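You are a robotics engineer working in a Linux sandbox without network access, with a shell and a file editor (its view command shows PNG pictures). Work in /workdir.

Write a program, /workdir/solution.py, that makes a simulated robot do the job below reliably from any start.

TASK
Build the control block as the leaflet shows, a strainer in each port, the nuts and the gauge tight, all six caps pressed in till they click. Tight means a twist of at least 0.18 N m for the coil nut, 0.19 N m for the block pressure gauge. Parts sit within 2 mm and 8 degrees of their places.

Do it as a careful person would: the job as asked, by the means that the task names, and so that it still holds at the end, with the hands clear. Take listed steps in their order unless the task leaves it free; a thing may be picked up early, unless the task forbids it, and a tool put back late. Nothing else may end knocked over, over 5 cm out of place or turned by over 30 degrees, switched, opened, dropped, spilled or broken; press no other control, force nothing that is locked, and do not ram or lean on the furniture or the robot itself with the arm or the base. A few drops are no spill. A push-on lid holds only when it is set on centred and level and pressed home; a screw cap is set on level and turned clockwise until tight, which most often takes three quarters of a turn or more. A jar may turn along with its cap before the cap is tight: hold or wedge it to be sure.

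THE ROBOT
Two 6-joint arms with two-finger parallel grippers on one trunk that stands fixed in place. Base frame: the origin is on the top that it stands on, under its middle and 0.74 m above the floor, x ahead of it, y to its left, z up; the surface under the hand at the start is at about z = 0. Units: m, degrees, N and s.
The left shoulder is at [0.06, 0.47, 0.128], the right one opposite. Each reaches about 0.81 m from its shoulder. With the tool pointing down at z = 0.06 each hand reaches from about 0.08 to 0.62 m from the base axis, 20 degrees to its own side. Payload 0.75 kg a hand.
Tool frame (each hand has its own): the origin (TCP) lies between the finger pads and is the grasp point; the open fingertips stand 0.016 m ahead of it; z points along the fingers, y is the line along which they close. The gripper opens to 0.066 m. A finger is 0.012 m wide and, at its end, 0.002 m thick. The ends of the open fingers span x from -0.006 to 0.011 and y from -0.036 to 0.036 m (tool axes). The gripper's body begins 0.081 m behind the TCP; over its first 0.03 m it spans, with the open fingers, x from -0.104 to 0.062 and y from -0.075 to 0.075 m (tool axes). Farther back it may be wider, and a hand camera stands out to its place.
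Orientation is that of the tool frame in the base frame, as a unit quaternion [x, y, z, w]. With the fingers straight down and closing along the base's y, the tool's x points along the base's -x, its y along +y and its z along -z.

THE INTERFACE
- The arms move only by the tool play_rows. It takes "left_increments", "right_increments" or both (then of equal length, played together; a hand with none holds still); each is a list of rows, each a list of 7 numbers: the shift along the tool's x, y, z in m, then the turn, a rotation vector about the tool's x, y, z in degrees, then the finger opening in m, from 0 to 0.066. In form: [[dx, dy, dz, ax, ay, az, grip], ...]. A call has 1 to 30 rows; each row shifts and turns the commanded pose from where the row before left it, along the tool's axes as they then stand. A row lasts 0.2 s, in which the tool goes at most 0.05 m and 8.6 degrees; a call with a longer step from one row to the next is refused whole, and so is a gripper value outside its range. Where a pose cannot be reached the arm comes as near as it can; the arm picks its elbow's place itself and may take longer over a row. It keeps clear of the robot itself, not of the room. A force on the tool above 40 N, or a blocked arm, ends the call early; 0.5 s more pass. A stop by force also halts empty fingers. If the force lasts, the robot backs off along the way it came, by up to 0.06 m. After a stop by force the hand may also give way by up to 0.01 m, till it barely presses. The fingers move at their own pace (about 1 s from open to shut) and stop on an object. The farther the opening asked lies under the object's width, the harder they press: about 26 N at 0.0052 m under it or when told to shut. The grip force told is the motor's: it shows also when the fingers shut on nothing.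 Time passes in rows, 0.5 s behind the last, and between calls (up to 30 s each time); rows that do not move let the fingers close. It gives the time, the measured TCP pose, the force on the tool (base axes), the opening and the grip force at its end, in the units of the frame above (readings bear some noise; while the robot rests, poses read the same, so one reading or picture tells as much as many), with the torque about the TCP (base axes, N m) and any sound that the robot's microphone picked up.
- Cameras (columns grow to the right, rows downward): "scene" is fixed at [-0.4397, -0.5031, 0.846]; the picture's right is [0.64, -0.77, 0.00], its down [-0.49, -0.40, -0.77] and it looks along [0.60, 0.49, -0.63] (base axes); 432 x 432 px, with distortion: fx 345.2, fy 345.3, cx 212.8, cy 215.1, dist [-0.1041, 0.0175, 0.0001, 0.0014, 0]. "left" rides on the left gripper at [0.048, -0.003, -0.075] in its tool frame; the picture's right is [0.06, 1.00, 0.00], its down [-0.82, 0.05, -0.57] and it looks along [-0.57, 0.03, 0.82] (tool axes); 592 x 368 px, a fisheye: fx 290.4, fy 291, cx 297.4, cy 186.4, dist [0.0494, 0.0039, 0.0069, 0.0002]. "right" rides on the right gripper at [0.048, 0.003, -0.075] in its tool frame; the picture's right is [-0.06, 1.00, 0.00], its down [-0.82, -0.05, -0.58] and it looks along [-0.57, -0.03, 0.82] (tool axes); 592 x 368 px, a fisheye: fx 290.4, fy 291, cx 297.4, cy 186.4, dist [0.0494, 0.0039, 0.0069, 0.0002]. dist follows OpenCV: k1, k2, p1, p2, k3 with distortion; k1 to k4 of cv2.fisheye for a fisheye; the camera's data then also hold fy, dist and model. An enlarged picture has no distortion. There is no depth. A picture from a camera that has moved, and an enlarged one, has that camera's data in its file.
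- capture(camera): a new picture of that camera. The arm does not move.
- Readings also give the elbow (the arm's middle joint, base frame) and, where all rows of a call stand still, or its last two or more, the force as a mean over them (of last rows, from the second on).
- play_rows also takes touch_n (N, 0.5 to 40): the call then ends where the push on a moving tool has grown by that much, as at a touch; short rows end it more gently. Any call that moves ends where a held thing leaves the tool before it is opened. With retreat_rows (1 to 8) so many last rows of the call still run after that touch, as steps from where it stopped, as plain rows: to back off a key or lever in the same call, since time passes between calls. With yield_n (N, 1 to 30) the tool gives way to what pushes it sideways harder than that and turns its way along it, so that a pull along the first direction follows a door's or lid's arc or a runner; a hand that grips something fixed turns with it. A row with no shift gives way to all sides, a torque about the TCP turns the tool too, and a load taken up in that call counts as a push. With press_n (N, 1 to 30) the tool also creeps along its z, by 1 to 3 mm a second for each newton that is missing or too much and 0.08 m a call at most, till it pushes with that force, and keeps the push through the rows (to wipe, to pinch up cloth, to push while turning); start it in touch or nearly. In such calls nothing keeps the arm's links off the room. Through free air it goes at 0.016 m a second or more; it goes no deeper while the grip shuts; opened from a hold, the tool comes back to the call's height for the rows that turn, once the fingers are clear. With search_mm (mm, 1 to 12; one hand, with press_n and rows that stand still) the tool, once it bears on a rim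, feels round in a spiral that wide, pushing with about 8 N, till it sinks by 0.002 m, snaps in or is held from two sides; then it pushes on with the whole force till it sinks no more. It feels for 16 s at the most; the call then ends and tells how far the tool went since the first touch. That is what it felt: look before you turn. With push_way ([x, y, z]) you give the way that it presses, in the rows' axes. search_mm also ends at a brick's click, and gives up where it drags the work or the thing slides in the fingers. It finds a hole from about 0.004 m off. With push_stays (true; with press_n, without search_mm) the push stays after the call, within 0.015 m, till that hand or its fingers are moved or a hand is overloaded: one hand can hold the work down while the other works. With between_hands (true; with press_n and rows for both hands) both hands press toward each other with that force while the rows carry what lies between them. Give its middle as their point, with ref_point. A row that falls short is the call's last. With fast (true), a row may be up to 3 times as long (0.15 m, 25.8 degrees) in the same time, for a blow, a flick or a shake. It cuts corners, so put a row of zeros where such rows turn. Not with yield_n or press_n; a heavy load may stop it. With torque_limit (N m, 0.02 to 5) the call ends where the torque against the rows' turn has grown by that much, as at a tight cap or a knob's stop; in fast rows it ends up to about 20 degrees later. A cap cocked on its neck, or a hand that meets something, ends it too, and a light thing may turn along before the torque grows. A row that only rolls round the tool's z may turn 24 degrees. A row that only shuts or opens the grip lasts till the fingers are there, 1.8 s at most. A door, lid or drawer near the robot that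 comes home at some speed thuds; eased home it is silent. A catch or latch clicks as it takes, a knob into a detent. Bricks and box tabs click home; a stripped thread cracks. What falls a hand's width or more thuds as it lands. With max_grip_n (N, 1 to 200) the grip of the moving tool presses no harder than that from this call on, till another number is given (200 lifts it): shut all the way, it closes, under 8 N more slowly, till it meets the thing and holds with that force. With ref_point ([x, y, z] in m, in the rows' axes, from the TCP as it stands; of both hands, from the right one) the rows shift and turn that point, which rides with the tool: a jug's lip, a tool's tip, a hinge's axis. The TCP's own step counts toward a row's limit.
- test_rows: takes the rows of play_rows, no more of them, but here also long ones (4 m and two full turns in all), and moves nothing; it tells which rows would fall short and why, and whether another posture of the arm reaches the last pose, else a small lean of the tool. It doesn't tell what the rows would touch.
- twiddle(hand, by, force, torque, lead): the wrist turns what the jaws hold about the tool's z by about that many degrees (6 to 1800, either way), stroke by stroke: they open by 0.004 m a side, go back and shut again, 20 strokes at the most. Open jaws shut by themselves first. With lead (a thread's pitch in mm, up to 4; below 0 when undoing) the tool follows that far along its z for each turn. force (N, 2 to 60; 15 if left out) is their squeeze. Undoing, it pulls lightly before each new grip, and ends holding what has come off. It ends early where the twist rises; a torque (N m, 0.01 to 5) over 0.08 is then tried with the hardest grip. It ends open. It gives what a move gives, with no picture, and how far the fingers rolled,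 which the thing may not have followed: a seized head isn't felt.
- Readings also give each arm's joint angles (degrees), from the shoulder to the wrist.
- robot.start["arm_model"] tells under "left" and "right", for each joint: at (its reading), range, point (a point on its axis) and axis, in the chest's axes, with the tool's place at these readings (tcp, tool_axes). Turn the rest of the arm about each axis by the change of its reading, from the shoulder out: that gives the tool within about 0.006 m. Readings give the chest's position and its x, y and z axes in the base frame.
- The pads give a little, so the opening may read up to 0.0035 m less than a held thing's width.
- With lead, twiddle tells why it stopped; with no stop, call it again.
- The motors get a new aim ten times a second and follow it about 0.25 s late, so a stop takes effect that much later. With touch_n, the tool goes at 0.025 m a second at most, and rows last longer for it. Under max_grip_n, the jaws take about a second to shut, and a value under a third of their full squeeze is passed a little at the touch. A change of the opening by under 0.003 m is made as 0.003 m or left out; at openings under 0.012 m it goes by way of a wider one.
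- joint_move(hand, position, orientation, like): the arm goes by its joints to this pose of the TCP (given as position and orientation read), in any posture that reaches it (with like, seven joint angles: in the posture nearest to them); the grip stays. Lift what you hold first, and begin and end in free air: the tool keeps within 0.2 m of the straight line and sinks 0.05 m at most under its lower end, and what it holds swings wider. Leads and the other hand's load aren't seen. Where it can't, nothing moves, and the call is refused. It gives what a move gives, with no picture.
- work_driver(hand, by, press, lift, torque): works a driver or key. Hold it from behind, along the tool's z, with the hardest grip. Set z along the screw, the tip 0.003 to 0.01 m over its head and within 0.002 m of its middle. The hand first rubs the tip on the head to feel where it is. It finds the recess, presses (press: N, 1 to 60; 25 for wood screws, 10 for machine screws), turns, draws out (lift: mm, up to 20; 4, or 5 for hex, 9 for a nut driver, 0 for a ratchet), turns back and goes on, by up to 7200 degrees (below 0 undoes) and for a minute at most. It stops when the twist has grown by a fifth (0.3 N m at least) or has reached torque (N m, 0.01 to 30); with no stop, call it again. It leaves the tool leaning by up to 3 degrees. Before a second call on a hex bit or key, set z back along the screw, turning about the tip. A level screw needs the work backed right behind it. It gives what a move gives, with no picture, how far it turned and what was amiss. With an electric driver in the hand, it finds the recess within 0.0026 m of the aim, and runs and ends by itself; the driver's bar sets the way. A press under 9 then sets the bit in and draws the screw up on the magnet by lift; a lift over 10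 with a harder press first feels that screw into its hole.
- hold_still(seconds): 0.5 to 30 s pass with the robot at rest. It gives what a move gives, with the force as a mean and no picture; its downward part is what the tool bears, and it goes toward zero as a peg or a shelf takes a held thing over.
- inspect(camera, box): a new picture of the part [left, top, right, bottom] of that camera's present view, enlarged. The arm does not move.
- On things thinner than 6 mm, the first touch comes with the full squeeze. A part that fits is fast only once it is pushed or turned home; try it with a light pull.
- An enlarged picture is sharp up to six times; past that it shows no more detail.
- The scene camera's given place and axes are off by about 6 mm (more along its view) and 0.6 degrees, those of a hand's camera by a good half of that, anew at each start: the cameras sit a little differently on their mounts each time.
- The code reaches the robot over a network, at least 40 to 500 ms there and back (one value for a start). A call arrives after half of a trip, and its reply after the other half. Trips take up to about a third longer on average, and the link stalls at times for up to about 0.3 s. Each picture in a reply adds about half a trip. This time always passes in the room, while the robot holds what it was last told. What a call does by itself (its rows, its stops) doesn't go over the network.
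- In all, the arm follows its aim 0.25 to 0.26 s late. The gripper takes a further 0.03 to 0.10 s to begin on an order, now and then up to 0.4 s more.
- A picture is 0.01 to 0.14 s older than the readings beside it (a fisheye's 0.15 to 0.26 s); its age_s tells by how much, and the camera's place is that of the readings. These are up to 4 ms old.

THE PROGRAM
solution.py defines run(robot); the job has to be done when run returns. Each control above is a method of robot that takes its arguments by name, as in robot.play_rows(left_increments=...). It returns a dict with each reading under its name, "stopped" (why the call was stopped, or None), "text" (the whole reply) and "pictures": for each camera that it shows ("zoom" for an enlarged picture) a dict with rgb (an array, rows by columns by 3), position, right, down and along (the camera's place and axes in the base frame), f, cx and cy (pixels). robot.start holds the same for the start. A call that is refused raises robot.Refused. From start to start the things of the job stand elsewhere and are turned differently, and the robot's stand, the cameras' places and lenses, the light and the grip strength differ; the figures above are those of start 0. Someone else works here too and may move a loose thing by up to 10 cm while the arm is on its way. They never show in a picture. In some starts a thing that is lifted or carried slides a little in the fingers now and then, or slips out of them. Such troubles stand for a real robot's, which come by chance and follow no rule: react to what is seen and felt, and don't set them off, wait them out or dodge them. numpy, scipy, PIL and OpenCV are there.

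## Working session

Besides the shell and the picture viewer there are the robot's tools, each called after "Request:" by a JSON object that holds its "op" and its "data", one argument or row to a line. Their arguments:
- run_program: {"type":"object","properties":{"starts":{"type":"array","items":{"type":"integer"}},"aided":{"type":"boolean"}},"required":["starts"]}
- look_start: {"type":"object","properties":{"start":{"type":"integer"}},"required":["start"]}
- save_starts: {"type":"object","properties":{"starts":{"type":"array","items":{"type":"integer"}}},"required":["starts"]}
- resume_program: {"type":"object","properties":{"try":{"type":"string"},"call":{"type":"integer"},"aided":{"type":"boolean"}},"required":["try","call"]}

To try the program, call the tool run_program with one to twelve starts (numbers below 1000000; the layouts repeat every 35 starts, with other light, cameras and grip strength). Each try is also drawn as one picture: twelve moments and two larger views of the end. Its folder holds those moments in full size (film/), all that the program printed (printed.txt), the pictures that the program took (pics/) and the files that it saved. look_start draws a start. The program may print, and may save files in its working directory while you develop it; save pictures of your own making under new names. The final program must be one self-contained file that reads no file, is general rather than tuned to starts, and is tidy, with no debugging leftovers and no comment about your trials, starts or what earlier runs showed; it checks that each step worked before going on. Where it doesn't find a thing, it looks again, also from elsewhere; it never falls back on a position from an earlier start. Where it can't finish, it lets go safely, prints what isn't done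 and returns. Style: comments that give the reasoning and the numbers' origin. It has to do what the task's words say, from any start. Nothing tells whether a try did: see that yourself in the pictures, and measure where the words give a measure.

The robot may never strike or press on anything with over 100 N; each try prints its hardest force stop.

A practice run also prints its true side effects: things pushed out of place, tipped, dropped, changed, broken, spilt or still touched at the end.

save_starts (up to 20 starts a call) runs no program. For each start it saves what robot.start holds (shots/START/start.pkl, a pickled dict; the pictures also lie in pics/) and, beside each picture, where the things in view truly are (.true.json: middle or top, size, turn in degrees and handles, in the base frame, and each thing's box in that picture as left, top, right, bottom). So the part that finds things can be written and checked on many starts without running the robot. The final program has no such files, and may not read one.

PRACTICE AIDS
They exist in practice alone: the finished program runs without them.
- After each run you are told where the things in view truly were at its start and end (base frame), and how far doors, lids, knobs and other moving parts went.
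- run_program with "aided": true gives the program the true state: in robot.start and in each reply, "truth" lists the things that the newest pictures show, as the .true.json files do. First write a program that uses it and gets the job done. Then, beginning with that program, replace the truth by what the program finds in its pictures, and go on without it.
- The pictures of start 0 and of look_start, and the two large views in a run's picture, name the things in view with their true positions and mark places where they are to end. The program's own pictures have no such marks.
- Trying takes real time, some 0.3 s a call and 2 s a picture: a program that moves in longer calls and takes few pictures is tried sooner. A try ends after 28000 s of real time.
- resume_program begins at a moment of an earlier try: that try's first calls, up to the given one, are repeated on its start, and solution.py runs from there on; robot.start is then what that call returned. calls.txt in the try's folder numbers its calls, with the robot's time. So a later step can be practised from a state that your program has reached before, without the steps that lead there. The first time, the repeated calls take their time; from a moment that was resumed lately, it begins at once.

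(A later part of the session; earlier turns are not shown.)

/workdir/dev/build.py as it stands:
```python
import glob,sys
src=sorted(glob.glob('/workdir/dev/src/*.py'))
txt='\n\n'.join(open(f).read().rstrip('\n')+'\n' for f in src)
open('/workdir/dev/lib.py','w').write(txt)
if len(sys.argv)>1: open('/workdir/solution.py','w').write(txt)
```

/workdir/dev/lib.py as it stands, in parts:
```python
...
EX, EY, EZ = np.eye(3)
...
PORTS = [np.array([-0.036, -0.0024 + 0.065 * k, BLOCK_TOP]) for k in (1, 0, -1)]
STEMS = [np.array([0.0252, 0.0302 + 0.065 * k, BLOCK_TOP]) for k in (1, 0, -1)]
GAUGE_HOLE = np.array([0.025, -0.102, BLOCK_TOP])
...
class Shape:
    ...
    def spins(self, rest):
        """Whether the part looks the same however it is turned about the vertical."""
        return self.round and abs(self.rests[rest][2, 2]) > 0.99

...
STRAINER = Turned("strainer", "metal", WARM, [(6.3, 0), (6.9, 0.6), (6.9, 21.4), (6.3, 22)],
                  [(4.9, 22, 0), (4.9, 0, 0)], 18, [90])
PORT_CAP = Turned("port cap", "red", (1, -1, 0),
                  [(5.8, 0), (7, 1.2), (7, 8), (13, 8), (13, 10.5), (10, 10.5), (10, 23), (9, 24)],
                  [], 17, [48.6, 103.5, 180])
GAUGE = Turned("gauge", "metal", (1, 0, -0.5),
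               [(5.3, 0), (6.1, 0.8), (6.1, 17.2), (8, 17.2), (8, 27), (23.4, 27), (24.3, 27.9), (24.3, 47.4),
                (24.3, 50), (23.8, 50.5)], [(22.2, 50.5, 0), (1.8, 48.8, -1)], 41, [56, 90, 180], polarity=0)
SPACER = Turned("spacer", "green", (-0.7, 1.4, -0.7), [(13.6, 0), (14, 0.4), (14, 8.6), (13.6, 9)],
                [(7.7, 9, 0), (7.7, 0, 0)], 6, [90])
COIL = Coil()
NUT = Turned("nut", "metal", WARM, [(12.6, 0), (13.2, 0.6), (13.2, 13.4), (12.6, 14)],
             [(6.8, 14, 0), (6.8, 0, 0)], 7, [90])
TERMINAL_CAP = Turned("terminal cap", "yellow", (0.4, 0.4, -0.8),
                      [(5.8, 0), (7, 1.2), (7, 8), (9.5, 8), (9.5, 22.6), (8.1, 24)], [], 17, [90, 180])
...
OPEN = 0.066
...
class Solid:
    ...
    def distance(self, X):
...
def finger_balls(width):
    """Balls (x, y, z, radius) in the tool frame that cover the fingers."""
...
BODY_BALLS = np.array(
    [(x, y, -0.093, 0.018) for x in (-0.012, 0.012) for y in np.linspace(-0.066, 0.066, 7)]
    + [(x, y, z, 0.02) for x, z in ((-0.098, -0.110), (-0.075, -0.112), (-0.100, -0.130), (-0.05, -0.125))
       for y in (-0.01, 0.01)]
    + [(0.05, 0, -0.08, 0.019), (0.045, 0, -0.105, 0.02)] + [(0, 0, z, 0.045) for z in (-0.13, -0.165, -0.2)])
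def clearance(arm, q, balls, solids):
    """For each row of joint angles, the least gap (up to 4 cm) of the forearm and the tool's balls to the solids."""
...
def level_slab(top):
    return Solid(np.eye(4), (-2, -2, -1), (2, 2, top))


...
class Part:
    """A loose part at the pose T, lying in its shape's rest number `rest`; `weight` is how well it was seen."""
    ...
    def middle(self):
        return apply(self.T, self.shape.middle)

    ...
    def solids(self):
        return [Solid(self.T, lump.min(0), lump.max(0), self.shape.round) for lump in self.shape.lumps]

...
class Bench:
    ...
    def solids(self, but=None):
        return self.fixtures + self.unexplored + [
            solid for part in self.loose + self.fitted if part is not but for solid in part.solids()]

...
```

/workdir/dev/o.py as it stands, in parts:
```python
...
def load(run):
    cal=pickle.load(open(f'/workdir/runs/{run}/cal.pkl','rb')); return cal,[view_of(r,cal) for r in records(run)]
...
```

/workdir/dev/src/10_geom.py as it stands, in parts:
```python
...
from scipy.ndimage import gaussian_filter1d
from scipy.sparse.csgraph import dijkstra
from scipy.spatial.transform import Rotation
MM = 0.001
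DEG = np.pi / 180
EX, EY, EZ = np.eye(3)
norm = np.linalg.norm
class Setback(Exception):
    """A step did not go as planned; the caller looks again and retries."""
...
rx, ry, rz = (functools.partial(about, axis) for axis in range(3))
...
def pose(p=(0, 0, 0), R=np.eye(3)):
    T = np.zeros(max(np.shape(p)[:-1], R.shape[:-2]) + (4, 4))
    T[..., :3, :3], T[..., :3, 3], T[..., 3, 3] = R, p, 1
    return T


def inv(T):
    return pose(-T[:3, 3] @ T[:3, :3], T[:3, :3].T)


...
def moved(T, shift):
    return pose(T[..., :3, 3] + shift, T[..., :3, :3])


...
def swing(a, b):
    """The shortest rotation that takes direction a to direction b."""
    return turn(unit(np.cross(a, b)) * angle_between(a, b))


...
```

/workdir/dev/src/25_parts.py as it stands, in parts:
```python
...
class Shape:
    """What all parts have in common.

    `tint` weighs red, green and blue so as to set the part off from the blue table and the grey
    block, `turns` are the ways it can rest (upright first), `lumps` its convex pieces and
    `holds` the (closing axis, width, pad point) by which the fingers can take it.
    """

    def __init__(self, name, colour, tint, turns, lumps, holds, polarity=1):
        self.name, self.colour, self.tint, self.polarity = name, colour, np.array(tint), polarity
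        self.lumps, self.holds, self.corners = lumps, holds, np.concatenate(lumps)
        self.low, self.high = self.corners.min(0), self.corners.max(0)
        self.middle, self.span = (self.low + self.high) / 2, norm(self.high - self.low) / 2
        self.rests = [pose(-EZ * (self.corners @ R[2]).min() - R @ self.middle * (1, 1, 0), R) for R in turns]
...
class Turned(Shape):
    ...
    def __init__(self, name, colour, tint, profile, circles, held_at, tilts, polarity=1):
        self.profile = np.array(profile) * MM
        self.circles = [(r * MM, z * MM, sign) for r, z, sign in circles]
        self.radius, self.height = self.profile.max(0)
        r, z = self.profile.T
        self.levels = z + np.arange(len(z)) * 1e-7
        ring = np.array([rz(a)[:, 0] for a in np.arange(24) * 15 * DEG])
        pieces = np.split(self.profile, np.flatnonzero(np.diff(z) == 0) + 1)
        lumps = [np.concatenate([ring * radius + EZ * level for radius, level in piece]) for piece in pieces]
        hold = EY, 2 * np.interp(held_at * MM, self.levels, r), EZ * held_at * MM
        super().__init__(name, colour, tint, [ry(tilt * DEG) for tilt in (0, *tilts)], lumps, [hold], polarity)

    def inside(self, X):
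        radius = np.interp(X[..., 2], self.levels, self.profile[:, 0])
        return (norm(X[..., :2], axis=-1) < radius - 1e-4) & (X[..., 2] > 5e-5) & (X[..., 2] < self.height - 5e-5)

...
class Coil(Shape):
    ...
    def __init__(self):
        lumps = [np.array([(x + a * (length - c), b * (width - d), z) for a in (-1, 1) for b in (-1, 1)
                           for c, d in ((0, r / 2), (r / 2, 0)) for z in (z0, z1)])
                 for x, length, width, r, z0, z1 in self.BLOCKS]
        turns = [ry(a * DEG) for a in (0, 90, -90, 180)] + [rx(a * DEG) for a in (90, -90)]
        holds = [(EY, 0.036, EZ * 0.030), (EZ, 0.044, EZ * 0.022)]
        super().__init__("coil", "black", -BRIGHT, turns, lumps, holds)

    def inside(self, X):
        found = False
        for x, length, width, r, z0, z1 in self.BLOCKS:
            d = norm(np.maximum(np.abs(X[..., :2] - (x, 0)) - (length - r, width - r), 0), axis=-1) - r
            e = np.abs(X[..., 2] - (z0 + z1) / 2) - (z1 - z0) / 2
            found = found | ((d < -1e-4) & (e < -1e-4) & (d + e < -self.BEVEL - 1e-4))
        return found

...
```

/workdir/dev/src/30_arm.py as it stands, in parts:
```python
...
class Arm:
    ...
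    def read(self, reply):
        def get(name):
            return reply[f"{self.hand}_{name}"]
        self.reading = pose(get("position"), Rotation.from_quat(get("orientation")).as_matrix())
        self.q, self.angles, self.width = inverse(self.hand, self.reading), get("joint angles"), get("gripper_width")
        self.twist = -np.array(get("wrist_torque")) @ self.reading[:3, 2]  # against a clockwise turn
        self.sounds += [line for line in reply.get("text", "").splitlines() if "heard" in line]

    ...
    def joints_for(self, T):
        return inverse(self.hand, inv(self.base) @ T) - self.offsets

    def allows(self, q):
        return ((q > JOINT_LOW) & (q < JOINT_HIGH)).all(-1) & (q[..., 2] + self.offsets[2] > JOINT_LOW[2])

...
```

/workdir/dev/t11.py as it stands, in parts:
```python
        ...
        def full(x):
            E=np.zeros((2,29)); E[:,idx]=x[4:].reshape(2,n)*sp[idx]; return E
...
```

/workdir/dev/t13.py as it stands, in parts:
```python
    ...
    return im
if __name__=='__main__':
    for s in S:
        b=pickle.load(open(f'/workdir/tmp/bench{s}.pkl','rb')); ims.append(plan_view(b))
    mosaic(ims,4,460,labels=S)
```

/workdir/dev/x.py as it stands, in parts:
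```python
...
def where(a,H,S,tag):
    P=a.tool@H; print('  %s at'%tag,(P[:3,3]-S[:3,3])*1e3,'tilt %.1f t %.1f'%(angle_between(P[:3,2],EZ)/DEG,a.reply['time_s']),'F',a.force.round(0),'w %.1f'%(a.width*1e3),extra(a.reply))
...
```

View /workdir/tmp/a.png

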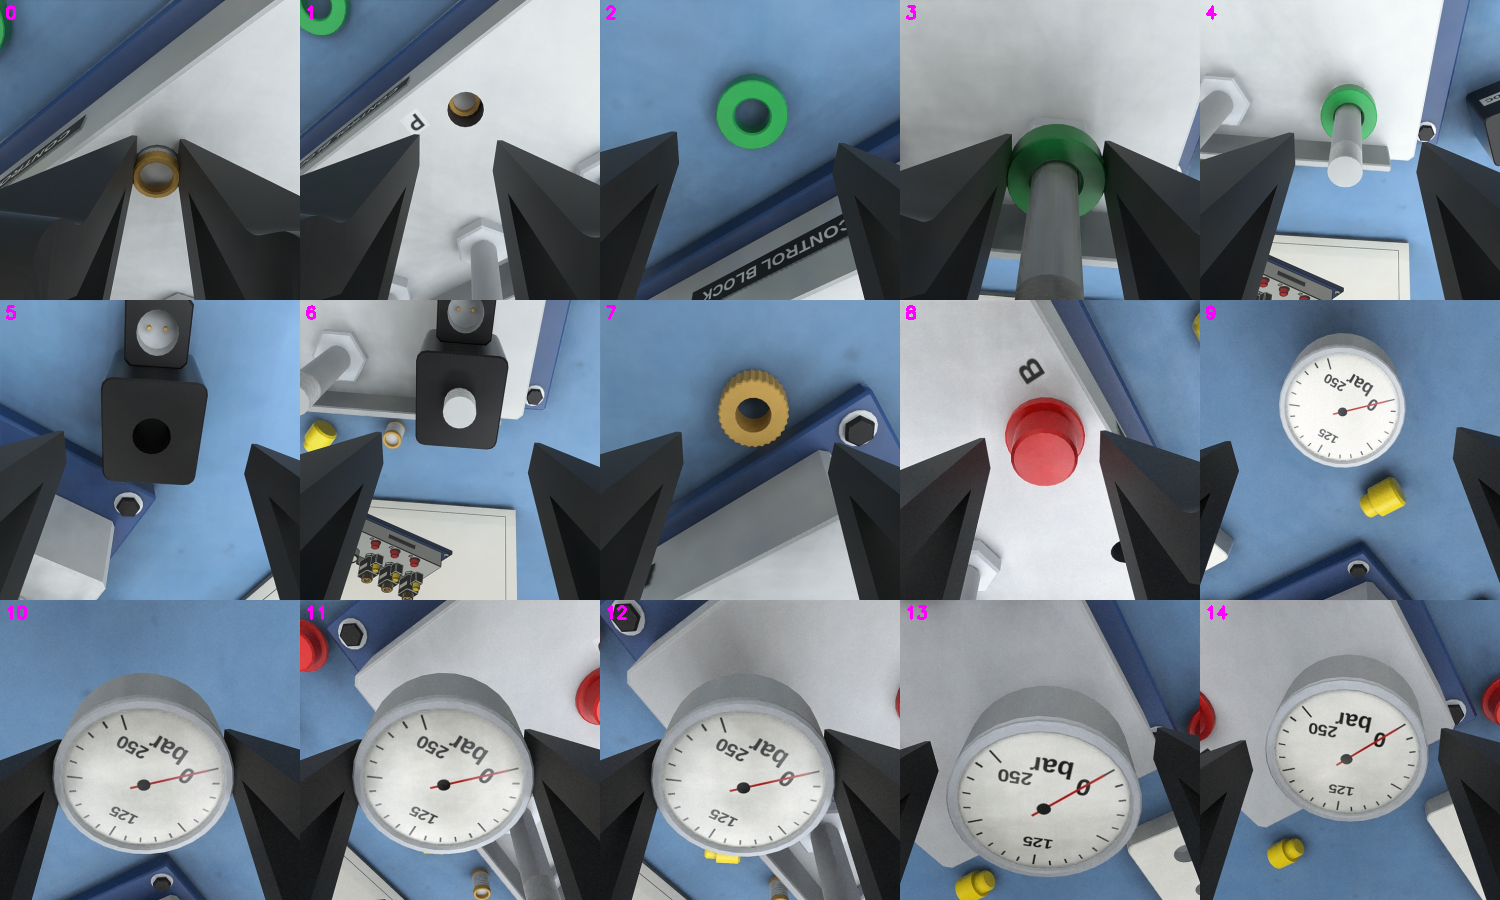

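```bash
cd /workdir && tail -7 runs/014_start2/printed.txt | cut -c1-400; grep -n "gauge" runs/014_start2/solution.py | cut -c1-300
cat > dev/src/70_plan.py <<'E'
# ---------------------------------------------------------------- choosing arm, grip and way

PAD = np.array([0, 0, 0.012])  # the tapered fingers touch near their ends, this far ahead of the TCP
HOVER = 0.045  # the hand stops this far over a part to look at it
ROOM = 0.012  # the fingers open this much wider than the part
RELAY = 5.0  # setting a part down and taking it anew, in the units of effort()


class Seat:
    """Where a part belongs. `home` is its pose there; its foot meets the hole or the stem `mouth`
    higher up, and the fingers can take it down to `handed` over home."""

    def __init__(self, name, shape, home, mouth, handed=0.0):
        self.name, self.shape, self.home, self.mouth, self.handed = name, shape, home, mouth, handed
        self.part, self.done = None, False


@functools.cache
def grips_of(shape):
    """Tool poses in the part's frame, from all round each closing axis, and the widths they hold."""
    grips, widths = [], []
    for (axis, width, point), angle in itertools.product(shape.holds, (*range(-170, 181, 10), -135, -45, 45, 135)):
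        for side in (1,) if shape.round else (1, -1):
            R = swing(EY, axis) @ ry(angle * DEG) @ np.diag([-side, side, -1.0])
            grips.append(pose(point - R @ PAD, R))
            widths.append(width)
    return np.array(grips), np.array(widths)


def over_table(tools, level):
    """The tool poses, raised where need be to keep the fingers' ends 1.5 mm over the level."""
    lowest = tools[..., 2, 3] + 0.016 * tools[..., 2, 2] - 0.0058 * np.abs(tools[..., 2, 0])
    return moved(tools, EZ * np.maximum(level + 1.5 * MM - lowest, 0)[..., None])


def effort(arm, tools, opening, solids, heights):
    """How awkward the tool poses are, when raised by each of `heights`; infinite if they cannot be taken.

    One unit is a lean of 30 degrees, an elbow 15 degrees into its weak stretch, or a gap of 6 mm.
    """
    q = arm.joints_for(moved(tools, EZ * np.array(heights)[:, None, None]))
    spare = np.array([4, 4, 0, 4, 3, 4]) * DEG  # for the corrections on the spot
    cost = np.where((arm.allows(q - spare) & arm.allows(q + spare)).all(0), 0.0, np.inf)
    cost += (np.arccos(np.clip(-tools[:, 2, 2], -1, 1)) / (30 * DEG)) ** 2
    cost += (np.maximum(45 * DEG - q[..., 2].min(0), 0) / (15 * DEG)) ** 2
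    gap, balls = np.full(len(tools), 0.012), np.r_[finger_balls(opening), BODY_BALLS]
    for raised in q:
        alive = np.isfinite(cost) & (gap > MM)
        if alive.any():
            gap[alive] = np.minimum.reduce([gap[alive], clearance(arm, raised[alive], balls, solids),
                                            clearance(arm, raised[alive], BODY_BALLS, [level_slab(0)])])
    return np.where(gap > MM, cost + 0.012 / np.maximum(gap, MM) - 1, np.inf)


class Planner:
    """Finds the least effort by which parts of one shape get to their seats.

    A part may have to be set down on the way: to pass it to the other arm, to stand it up or to
    take it at another angle. `whim` adds chance to the efforts, so that a retry goes another way.
    """

    def __init__(self, bench, shape, whim=0.0):
        self.bench, self.shape, self.whim = bench, shape, whim
        self.grips, self.widths = grips_of(shape)
        self.spins = pose(R=rz(np.arange(36 if shape.round else 1) * 10 * DEG))
        self.random = np.random.default_rng(round(whim * 1000))

    def reckon(self, places, grips, widths, solids, heights, lean):
        """For each place, arm and grip: the least effort, and the part's pose spun about its axis to suit."""
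        spun = np.array(places)[:, None] @ self.spins
        tools = over_table(spun[:, :, None] @ grips, 0)
        usable = (-tools[..., 2, 2] > np.cos(lean)) & (np.abs(tools[..., 2, 1]) < 0.1)
        cost = np.full((len(self.bench.arms), *usable.shape), np.inf)
        for (k, arm), width in itertools.product(enumerate(self.bench.arms), set(widths)):
            these = usable & (widths == width)
            if these.any():
                cost[k][these] = effort(arm, tools[these], min(width + ROOM, OPEN), solids, heights)
        cost = (cost + self.whim * self.random.random(cost.shape)).swapaxes(0, 1)
        return cost.min(2), spun[np.arange(len(spun))[:, None, None], cost.argmin(2)]

    def on_table(self, places, grips, widths, but=None):
        return self.reckon(places, grips, widths, self.bench.solids(but), (0, 0.015, HOVER), 51 * DEG)

    def at_seat(self, seat, grips, widths):
        """A straight push is best made with straight fingers, so a lean is limited to 30 degrees here."""
        low = seat.handed + 5 * MM * (seat.handed > 0)
        heights = np.linspace(0, seat.mouth + 0.008 - low, 3)
        cost, places = self.reckon([moved(seat.home, EZ * low)], grips, widths, self.bench.solids(), heights, 33 * DEG)
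        return cost[0], moved(places[0], -EZ * low)

    def relays(self, lying):
        """Open places on the table in front of the block, as (pose, rest); on the side too, if `lying`."""
        cells, spots = self.bench.cells(0.02), []
        room = np.min([solid.distance(cells + EZ * 0.01) for solid in self.bench.solids()], 0) - self.shape.span
        appeal = np.minimum(room, 0.04) - 0.12 * norm((cells - (0.19, 0, 0)) * (2, 1, 0), axis=1)
        appeal[room < 0.01] = -np.inf
        while len(spots) < 7 and np.isfinite(appeal.max()):
            spots.append(cells[appeal.argmax()])
            appeal[norm(cells - spots[-1], axis=1) < 0.07] = -np.inf
        return [(pose(spot, rz(yaw)) @ resting, rest) for rest, resting in enumerate(self.shape.rests)
                if rest == 0 or lying and abs(resting[2, 2]) < 0.9 for spot in spots[:4 if rest else None]
                for yaw in np.arange(1 if self.shape.spins(rest) else 8) * 45 * DEG]

    def onward(self, seat, table):
        """The effort left once an arm has a grip, and once the part rests at each relay of `table`."""
        left = self.at_seat(seat, self.grips, self.widths)[0]
        for _ in range(3):
            resting = RELAY + (table + left).min((1, 2))
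            left = np.minimum(left, (table + resting[:, None, None]).min(0))
        return left, resting

    def choose_pick(self, parts, seats):
        """The easiest job out of the best sharing of the parts among the seats: seat, arm, part, grip, width."""
        relays = self.relays(any(part.rest for part in parts))
        table = self.on_table([T for T, _ in relays], self.grips, self.widths)[0]
        picks = [self.on_table([part.T], self.grips, self.widths, part) for part in parts]
        onward = [self.onward(seat, table)[0] for seat in seats]
        total = np.array([[cost[0] + left for left in onward] for cost, _ in picks])
        least = np.minimum(total.min((2, 3)), 1000)
        pairs = zip(*linear_sum_assignment(least))
        p, s = min(pairs, key=least.__getitem__)
        if least[p, s] == 1000:
            raise Setback(f"no grip gets a {self.shape.name} to its place")
        k, g = np.unravel_index(total[p, s].argmin(), total[p, s].shape)
        parts[p].T = picks[p][1][0, k, g]
        return seats[s], self.bench.arms[k], parts[p], self.grips[g], self.widths[g]

    def choose_release(self, arm, seat):
        """Where the part goes as it truly lies in the hand: its pose, and its rest if that is not the seat."""
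        k, grip, width = self.bench.arms.index(arm), inv(arm.load.T), np.array([arm.width + 1.4 * MM])
        direct, place = self.at_seat(seat, grip[None], width)
        if direct[k, 0] > RELAY:
            relays = self.relays(arm.load.rest)
            places = [T for T, _ in relays]
            cost, spun = self.on_table(places, grip[None], width)
            cost = cost[:, k, 0] + self.onward(seat, self.on_table(places, self.grips, self.widths)[0])[1]
            if cost.min() < direct[k, 0]:
                return spun[cost.argmin(), k, 0], relays[cost.argmin()][1]
        if np.isinf(direct[k, 0]):
            raise Setback(f"no place for the {self.shape.name} as it lies in the hand")
        return place[k, 0], None
E
sed -i 's/^from scipy.sparse.csgraph import dijkstra/from scipy.optimize import linear_sum_assignment\nfrom scipy.sparse.csgraph import dijkstra/' dev/src/10_geom.py
python3 dev/build.py
cat > dev/t14.py <<'E'
# offline: run the planner through a whole job on the saved benches
from o import *
def seats_of(b):
    B=b.block; out=[]
    def S(shape,pts,home,mouth,handed=0): out.append([Seat(f'{shape.name}{i}',shape,B@pose((*p[:2],home*MM)),(mouth-home)*MM,handed*MM) for i,p in enumerate(pts)])
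    S(STRAINER,PORTS,25,56,18); S(PORT_CAP,PORTS,48,56); S(GAUGE,[GAUGE_HOLE],46,56,6); S(SPACER,STEMS,65,127); S(COIL,STEMS,74,127); S(NUT,STEMS,118,127,5)
    S(TERMINAL_CAP,[s+COIL.SOCKET for s in STEMS],94,102)
    return out
def simulate(b,verbose=True):
    log=[]
    for seats in seats_of(b):
        shape=seats[0].shape
        while (todo:=[s for s in seats if not s.done]):
            parts=[p for p in b.loose if p.shape is shape]; P=Planner(b,shape)
            try: seat,arm,part,grip,w=P.choose_pick(parts,todo)
            except Setback as e:
                log.append('FAIL %s %s'%(shape.name,[p.middle.round(3)[:2] for p in parts]))
                for s in todo: s.done=True; b.fitted.append(Part(shape,s.home))
                b.loose=[p for p in b.loose if p.shape is not shape]; continue
            tool=over_table(part.T@grip,0); e=effort(arm,tool[None],w+ROOM,b.solids(part),(0,.015,HOVER))[0]
            b.loose.remove(part); arm.load=Part(shape,inv(tool)@part.T,part.rest); arm.width=w-1.4*MM
            T,rest=P.choose_release(arm,seat); t2=T@inv(arm.load.T)
            lean=lambda t:np.arccos(min(1,-t[2,2]))/DEG
            if rest is None:
                e2=P.at_seat(seat,inv(arm.load.T)[None],np.array([w]))[0][b.arms.index(arm),0]
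                seat.done=True; b.fitted.append(Part(shape,T)); log.append('%s%s%s %.0f°%.0f/%.0f'%(shape.name[0:2],seat.name[-1],arm.hand[0].upper(),lean(t2),e,e2))
            else: b.loose.append(Part(shape,T,rest,1)); log.append('%s~%s%d %.0f°%.0f'%(shape.name[0:2],arm.hand[0].upper(),rest,lean(tool),e))
            arm.load=None
            if len(log)>60: return log
    return log
if __name__=='__main__':
  for s in map(int,sys.argv[1:]):
    b=pickle.load(open(f'/workdir/tmp/bench{s}.pkl','rb')); b.loose=[p for p in b.loose if p.weight>.3]; t0=time.time(); log=simulate(b)
    print(s,'%.0fs'%(time.time()-t0),len(log),' | '.join(log))
E
cd dev; python3 t14.py 0 1 3
```

```text
  hover [0.78 1.66 3.98] [-0.63 -1.7  -1.96] tilt 0.1 calls 9
  search at [ 2.6   5.72 -1.51] tilt 2.8 t 406.2 F [ 0.  0. 10.] w 47.3 the right tool went since the first touch: [-0.0004, 0.0002, -0.0016]
  inhand 31 0.37 [ 0.04 -0.12 -1.43 -0.36  0.97 -0.  ] w 47.3
  twiddle at [ -2.59  -0.26 -15.86] tilt 4.6 t 467.6 F [2. 5. 3.] w 65.8 fingers rolled: 163.0 | strokes: 5
  twiddle at [ -2.62  -1.28 -22.68] tilt 5.3 t 522.1 F [3. 3. 4.] w 47.6 fingers rolled: 3.0 | strokes: 3 | stopped: the arm has no room for the strokes
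  twiddle at [ -3.24   0.29 -31.61] tilt 6.4 t 576.7 F [1. 1. 2.] w 44.8 fingers rolled: 3.0 | strokes: 3 | stopped: the arm has no room for the strokes
real 416
13:    a=R; gauge=[post(np.eye(4),(.2,-.19,0),.03,.055)]; x.extra=gauge
14:    H=xpick(x,a,'port cap',pose((.111,-.242,0)),free_yaw(x,a,(.111,-.242,.029),.045,gauge)); S=B@pose(PORTS[2]); H=xhover(x,a,'port cap',H,S,60*DEG)
18:    H=xpick(x,a,'gauge',pose((.202,-.191,0)),60*DEG); S=B@pose(GAUGE_HOLE); H=xhover(x,a,'gauge',H,S,60*DEG)
19:    a.feel(way=-EZ,press_n=8,search_mm=3); where(a,H,S,'search'); inhand(a,'gauge',H)
22:    xleave(x,a,'gauge'); x.park(a)Traceback (most recent call last):
  File "/workdir/dev/t14.py", line 33, in <module>
    b=pickle.load(open(f'/workdir/tmp/bench{s}.pkl','rb')); b.loose=[p for p in b.loose if p.weight>.3]; t0=time.time(); log=simulate(b)
                                                                                                                             ~~~~~~~~^^^
  File "/workdir/dev/t14.py", line 15, in simulate
    try: seat,arm,part,grip,w=P.choose_pick(parts,todo)
                              ~~~~~~~~~~~~~^^^^^^^^^^^^
  File "/workdir/dev/lib.py", line 1404, in choose_pick
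    table = self.on_table([T for T, _ in relays], self.grips, self.widths)[0]
            ~~~~~~~~~~~~~^^^^^^^^^^^^^^^^^^^^^^^^^^^^^^^^^^^^^^^^^^^^^^^^^
  File "/workdir/dev/lib.py", line 1371, in on_table
    return self.reckon(places, grips, widths, self.bench.solids(but), (0, 0.015, HOVER), 51 * DEG)
           ~~~~~~~~~~~^^^^^^^^^^^^^^^^^^^^^^^^^^^^^^^^^^^^^^^^^^^^^^^^^^^^^^^^^^^^^^^^^^^^^^^^^^^^
  File "/workdir/dev/lib.py", line 1366, in reckon
    cost[k][these] = effort(arm, tools[these], min(width + ROOM, OPEN), solids, heights)
                     ~~~~~~^^^^^^^^^^^^^^^^^^^^^^^^^^^^^^^^^^^^^^^^^^^^^^^^^^^^^^^^^^^^^
  File "/workdir/dev/lib.py", line 1330, in effort
    q = arm.joints_for(moved(tools, EZ * np.array(heights)[:, None, None]))
                       ~~~~~^^^^^^^^^^^^^^^^^^^^^^^^^^^^^^^^^^^^^^^^^^^^^^
  File "/workdir/dev/lib.py", line 70, in moved
    return pose(T[..., :3, 3] + shift, T[..., :3, :3])
  File "/workdir/dev/lib.py", line 46, in pose
    T[..., :3, :3], T[..., :3, 3], T[..., 3, 3] = R, p, 1
                    ~^^^^^^^^^^^^
ValueError: could not broadcast input array from shape (3,3276,3) into shape (3276,3)
```

```bash
cd /workdir && sed -i 's/T = np.zeros(max(np.shape(p)\[:-1\], R.shape\[:-2\]) + (4, 4))/T = np.zeros(np.broadcast_shapes(np.shape(p)[:-1], R.shape[:-2]) + (4, 4))/' dev/src/10_geom.py && python3 dev/build.py && cd dev && python3 t14.py 0 1 3
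```

```text
0 24s 25 st1R 0°0/1 | st2R 0°0/1 | st0R 10°0/2 | po0L 0°0/2 | po2R 0°0/2 | po1L 10°0/2 | ga0R 0°0/0 | sp0L 0°0/1 | sp1L 0°0/1 | sp2L 10°0/1 | co0L 0°0/0 | co1L 0°0/0 | co2L 10°0/1 | nu1L 0°0/0 | nu0L 0°0/0 | nu2L 10°0/0 | te~L1 0°0 | te~L0 45°2 | te1L 20°0/2 | te~R1 0°0 | te~R0 45°2 | te2R 20°0/2 | te~R1 10°1 | te~R0 45°2 | te0L 20°0/2
1 19s 24 st0R 0°0/1 | st1R 0°0/1 | st2R 10°1/2 | po0R 0°0/2 | po1R 0°0/2 | po2R 0°0/2 | ga0R 0°0/0 | sp0L 0°0/1 | sp1L 10°0/1 | sp2R 20°0/1 | co0L 0°0/0 | co1L 10°0/0 | co~L0 0°0 | co2R 0°0/0 | nu0L 0°0/0 | nu1L 10°0/0 | nu2L 20°1/0 | te~R0 40°2 | te0L 20°0/2 | te~R0 45°3 | te2R 20°0/2 | te~R1 0°0 | te~R0 45°2 | te1R 20°0/2
3 18s 23 st2R 0°0/1 | st1R 10°0/2 | st0L 10°1/2 | po1L 0°0/2 | po0L 10°0/2 | po2R 10°1/2 | ga0R 0°0/0 | sp0L 0°0/1 | sp1L 0°0/1 | sp2L 0°0/1 | co2L 0°0/0 | co0L 0°0/0 | co1L 0°0/0 | nu0L 0°0/0 | nu2L 10°0/0 | nu1L 30°2/1 | te~R0 45°2 | te2R 20°0/2 | te~R0 45°2 | te1L 20°0/2 | te~L1 0°0 | te~L0 45°2 | te0L 20°0/2
```

```bash
cd /workdir/dev && (python3 t14.py 4 5 8 10 11 > ../tmp/o1 & python3 t14.py 14 15 16 18 > ../tmp/o2; wait); cat ../tmp/o1 ../tmp/o2
```

```text
4 29s 25 st0R 0°0/1 | st2R 0°0/1 | st1R 10°4/2 | po0L 0°0/2 | po1R 0°0/2 | po2R 0°0/2 | ga0R 0°0/0 | sp0L 0°0/1 | sp1L 10°0/1 | sp2L 20°0/2 | co0L 0°0/0 | co1L 10°0/0 | co~L0 0°0 | co2R 0°0/0 | nu0L 0°0/0 | nu2R 10°0/0 | nu1L 10°0/0 | te~R0 45°2 | te0L 20°0/2 | te~R1 0°0 | te~R0 45°2 | te2R 20°0/2 | te~R1 0°0 | te~R0 45°2 | te1L 20°0/2
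5 25s 24 st2R 0°0/1 | st1R 0°0/1 | st0L 20°1/2 | po1R 0°0/2 | po2R 0°0/2 | po0R 10°0/2 | ga0R 0°0/0 | sp1L 0°0/1 | sp0L 0°0/1 | sp2L 0°0/1 | co1L 0°0/0 | co0L 0°0/0 | co2L 10°0/0 | nu0L 0°0/0 | nu2R 0°0/0 | nu1L 20°1/0 | te~R0 45°5 | te2L 20°0/2 | te~L1 0°0 | te~L0 45°2 | te1L 20°0/2 | te~R1 0°0 | te~L0 45°2 | te0L 20°0/2
8 22s 22 st1R 0°0/1 | st2R 0°0/1 | st0R 10°0/2 | po1L 0°0/2 | po0L 0°0/2 | po2R 0°0/2 | ga0R 0°0/0 | sp0L 0°0/1 | sp1L 0°0/1 | sp2L 10°0/1 | co1L 0°0/0 | co0L 0°0/0 | co2L 20°0/1 | nu1L 0°0/0 | nu0L 0°0/0 | nu2L 10°0/0 | te~R0 45°2 | te2R 20°0/2 | te~R1 0°0 | te~R0 45°2 | te0L 20°0/2 | FAIL terminal cap [array([ 0.41, -0.14])]
10 19s 21 st1R 0°0/1 | st2R 10°1/2 | st0R 10°1/2 | po0R 0°0/2 | po1R 10°1/2 | po2R 10°3/2 | ga0R 0°0/0 | sp0L 0°0/1 | sp2R 0°0/1 | sp1L 10°0/1 | co0L 0°0/0 | co1L 10°0/0 | co2R 10°1/0 | nu0L 0°0/0 | nu1L 10°0/0 | nu2L 20°4/0 | te~L0 45°2 | te2R 20°0/2 | te~R0 50°4 | te1R 20°0/2 | FAIL terminal cap [array([ 0.55, -0.33])]
11 23s 22 st2R 0°0/1 | st0L 0°0/1 | st1R 10°0/2 | po2R 0°0/2 | po0L 0°0/2 | po1R 10°0/2 | ga0R 0°0/0 | sp0L 0°0/1 | sp1L 0°0/1 | sp2L 0°0/1 | co1L 0°0/0 | co0L 0°0/0 | FAIL coil [array([0.41, 0.09])] | nu0L 0°0/0 | nu1L 0°0/0 | nu2L 10°2/0 | te~R0 45°2 | te0L 20°0/2 | te~R0 45°2 | te1L 20°0/2 | te~L0 50°3 | te2L 20°0/2
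14 29s 25 st1R 0°0/1 | st0L 0°0/1 | st2R 0°0/1 | po1R 0°0/2 | po0L 0°0/2 | po2R 0°0/2 | ga0R 0°0/0 | sp0L 0°0/1 | sp1L 0°0/1 | sp2R 0°0/1 | co1L 0°0/0 | co0L 0°0/0 | co2L 10°0/1 | nu0L 0°0/0 | nu1L 0°0/0 | nu2L 10°0/0 | te~R1 0°0 | te~R0 45°2 | te2R 20°0/2 | te~L1 0°0 | te~L0 45°2 | te1L 20°0/2 | te~L1 10°1 | te~R0 45°2 | te0L 20°0/2
15 25s 24 st2R 0°0/1 | st1R 10°0/2 | st0L 10°1/2 | po2R 0°0/2 | po1R 10°0/2 | po0R 20°0/3 | ga0R 0°0/0 | sp0L 0°0/1 | sp1L 0°0/1 | sp2L 10°0/1 | co0L 0°0/0 | co2L 0°0/0 | co1L 0°0/0 | nu0L 0°0/0 | nu1L 0°0/0 | nu2L 0°0/0 | te~L0 45°2 | te2L 20°0/2 | te~L1 0°0 | te~L0 45°2 | te1L 20°0/2 | te~R1 0°0 | te~R0 45°2 | te0L 20°0/2
16 26s 25 st1R 0°0/1 | st2R 10°0/2 | st0R 0°3/1 | po1R 0°0/2 | po2R 0°0/2 | po0R 0°0/2 | ga0R 0°0/0 | sp0L 0°0/1 | sp1L 10°0/1 | sp2R 0°0/1 | co0L 0°0/0 | co1L 10°0/0 | co2R 20°1/1 | nu0L 0°0/0 | nu1L 10°0/0 | nu2L 20°1/0 | te~L1 0°0 | te~L0 45°2 | te2R 20°0/2 | te~R1 0°0 | te~R0 45°2 | te0L 20°0/2 | te~R1 0°0 | te~R0 45°2 | te1L 20°0/2
18 25s 23 st2R 0°0/1 | st0L 0°0/1 | st1L 0°0/1 | po0L 0°0/2 | po1R 0°0/2 | po2R 0°0/2 | ga0R 0°0/0 | sp0L 0°0/1 | sp1L 0°0/1 | sp2L 10°0/1 | co0L 0°0/0 | co1L 0°0/0 | co2R 10°0/0 | nu0L 0°0/0 | nu1L 0°0/0 | nu2L 10°0/0 | te~R0 45°2 | te0L 20°0/2 | te~R0 50°3 | te2L 20°0/2 | te~R1 0°0 | te~R0 45°2 | te1L 20°0/2
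```

```bash
cd /workdir && python3 - <<'E'
import re
def sub(f,a,b):
    s=open(f).read(); assert s.count(a)==1,(f,a,s.count(a)); open(f,'w').write(s.replace(a,b))
f='dev/src/25_parts.py'
sub(f,"`holds` the (closing axis, width, pad point) by which the fingers can take it.","`holds` the ways to take it: closing axis, width, pad point, and how far (degrees) the hand\n    may be swung round that axis.")
sub(f,"""        hold = EY, 2 * np.interp(held_at * MM, self.levels, r), EZ * held_at * MM
        super().__init__(name, colour, tint, [ry(tilt * DEG) for tilt in (0, *tilts)], lumps, [hold], polarity)""",
"""        holds = [(EY, 2 * np.interp(held_at * MM, self.levels, r), EZ * held_at * MM, 180),
                 (EZ, self.height, EZ * self.height / 2, 0)]
        super().__init__(name, colour, tint, [ry(tilt * DEG) for tilt in (0, *tilts)], lumps, holds, polarity)""")
sub(f,"holds = [(EY, 0.036, EZ * 0.030), (EZ, 0.044, EZ * 0.022)]","holds = [(EY, 0.036, EZ * 0.030, 180), (EX, 0.040, EZ * 0.037, 30), (EZ, 0.044, EZ * 0.022, 180)]")
f='dev/src/70_plan.py'
sub(f,"ROOM = 0.012  # the fingers open this much wider than the part","ROOMS = (0.012, 0.009, 0.006)  # the fingers open this much wider than the part, as space allows")
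sub(f,"""    for (axis, width, point), angle in itertools.product(shape.holds, (*range(-170, 181, 10), -135, -45, 45, 135)):
        for side in (1,) if shape.round else (1, -1):
            R = swing(EY, axis) @ ry(angle * DEG) @ np.diag([-side, side, -1.0])
            grips.append(pose(point - R @ PAD, R))
            widths.append(width)
""","""    for axis, width, point, limit in shape.holds:
        sides = (1,) if shape.round and axis is EY else (1, -1)  # a round part's spin gives the other side
        for angle, side in itertools.product((*range(-170, 181, 10), -135, -45, 45, 135), sides):
            if abs(angle) <= limit:
                R = swing(EY, axis) @ ry(angle * DEG) @ np.diag([-side, side, -1.0])
                grips.append(pose(point - R @ PAD, R))
                widths.append(width)
""")
sub(f,'''def over_table(tools, level):
    """The tool poses, raised where need be to keep the fingers' ends 1.5 mm over the level."""
    lowest = tools[..., 2, 3] + 0.016 * tools[..., 2, 2] - 0.0058 * np.abs(tools[..., 2, 0])
    return moved(tools, EZ * np.maximum(level + 1.5 * MM - lowest, 0)[..., None])
''','''def headroom(tools, width, level=0.0):
    """How far the tool poses must be raised to keep the open fingers' ends 1.5 mm over the level."""
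    x, y, z = np.moveaxis(np.abs(tools[..., 2, :3]), -1, 0)
    return np.maximum(level + 1.5 * MM + 0.0058 * x + (width / 2 + 0.008) * y + 0.016 * z - tools[..., 2, 3], 0)


def opening_for(arm, tool, width, solids):
    """The opening that leaves the fingers about as much room outside as inside."""
    q = arm.joints_for(moved(tool, EZ * np.array([[0], [0.008], [0.02]])))
    return width + max(ROOMS, key=lambda room: min(room / 2, 1.5 * clearance(arm, q, finger_balls(width + room), solids).min()))
''')
sub(f,"def effort(arm, tools, opening, solids, heights):","def effort(arm, tools, width, solids, heights):")
sub(f,"np.full(len(tools), 0.012), np.r_[finger_balls(opening), BODY_BALLS]","np.full(len(tools), 0.014), np.r_[finger_balls(width + min(ROOMS)), BODY_BALLS]")
sub(f,"cost + 0.012 / np.maximum(gap, MM) - 1","cost + 0.014 / np.maximum(gap, MM) - 1")
sub(f,"or a gap of 6 mm.","or a gap of 7 mm.")
sub(f,"""        tools = over_table(spun[:, :, None] @ grips, 0)
        usable = (-tools[..., 2, 2] > np.cos(lean)) & (np.abs(tools[..., 2, 1]) < 0.1)
""","""        tools = spun[:, :, None] @ grips
        lift, askew = headroom(tools, widths), np.abs(tools[..., 2, 1])  # askew: one finger over the other
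        usable = (-tools[..., 2, 2] > np.cos(lean)) & (askew < np.sin(22 * DEG)) & (lift < 3 * MM)
""")
sub(f,"""                cost[k][these] = effort(arm, tools[these], min(width + ROOM, OPEN), solids, heights)
        cost = (cost + self.whim""","""                cost[k][these] = effort(arm, moved(tools[these], EZ * lift[these, None]), width, solids, heights)
        cost = (cost + 6 * askew + self.whim""")
f='dev/t14.py'
sub(f,"tool=over_table(part.T@grip,0); e=effort(arm,tool[None],w+ROOM,","tool=part.T@grip; tool=moved(tool,EZ*headroom(tool,w)); e=effort(arm,tool[None],w,")
sub(f,"else: b.loose.append(Part(shape,T,rest,1)); log.append('%s~%s%d %.0f°%.0f'%(shape.name[0:2],arm.hand[0].upper(),rest,lean(tool),e))","else: b.loose.append(Part(shape,T,rest,1)); log.append('%s~%s%d %.0f°%.0f w%.0f'%(shape.name[0:2],arm.hand[0].upper(),rest,lean(tool),e,w*1e3))")
E
python3 dev/build.py; cd dev; (python3 t14.py 8 10 > ../tmp/o1 & python3 t14.py 11 > ../tmp/o2; wait); cat ../tmp/o1 ../tmp/o2
```

```text
8 35s 24 st1R 0°0/2 | st2R 0°0/2 | st0R 10°0/2 | po1L 0°0/2 | po0L 0°0/2 | po2R 0°0/2 | ga0R 0°0/0 | sp0L 0°0/2 | sp1L 0°0/2 | sp2L 10°0/2 | co1L 0°0/0 | co0L 0°0/0 | co2L 20°0/0 | nu0L 0°0/0 | nu1L 0°0/0 | nu2L 10°0/0 | te~R0 45°2 w19 | te0L 20°0/3 | te~R1 0°0 w19 | te~R0 45°2 w19 | te2L 20°0/3 | te~R1 20°1 w24 | te~R0 45°2 w19 | te1L 20°0/3
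10 31s 23 st1R 0°0/2 | st2R 10°1/2 | st0R 10°1/2 | po0R 0°0/2 | po2R 10°1/3 | po1R 0°2/2 | ga0R 0°0/0 | sp2R 0°0/2 | sp0L 0°0/2 | sp1L 10°1/2 | co2R 0°0/0 | co0L 0°0/0 | co1L 10°0/0 | nu0L 0°0/0 | nu1L 10°0/0 | nu2L 20°3/1 | te~L0 45°2 w19 | te2R 20°0/3 | te~R0 45°3 w19 | te1L 20°0/3 | te~R1 30°1 w24 | te~R0 45°2 w19 | te0L 20°0/3
11 30s 22 st2R 0°0/2 | st0L 0°0/2 | st1R 10°0/2 | po2R 0°0/2 | po0L 0°0/2 | po1R 10°0/3 | ga0R 0°0/0 | sp0L 0°0/2 | sp2L 0°0/2 | sp1L 0°0/2 | co0L 0°0/0 | co1L 0°0/0 | co2L 10°0/0 | nu1L 0°0/0 | nu2L 0°0/0 | nu0L 10°2/0 | te~R0 45°2 w19 | te1L 20°0/3 | te~R0 45°2 w19 | te2L 20°0/3 | te~L0 50°3 w19 | te0L 20°0/3
```

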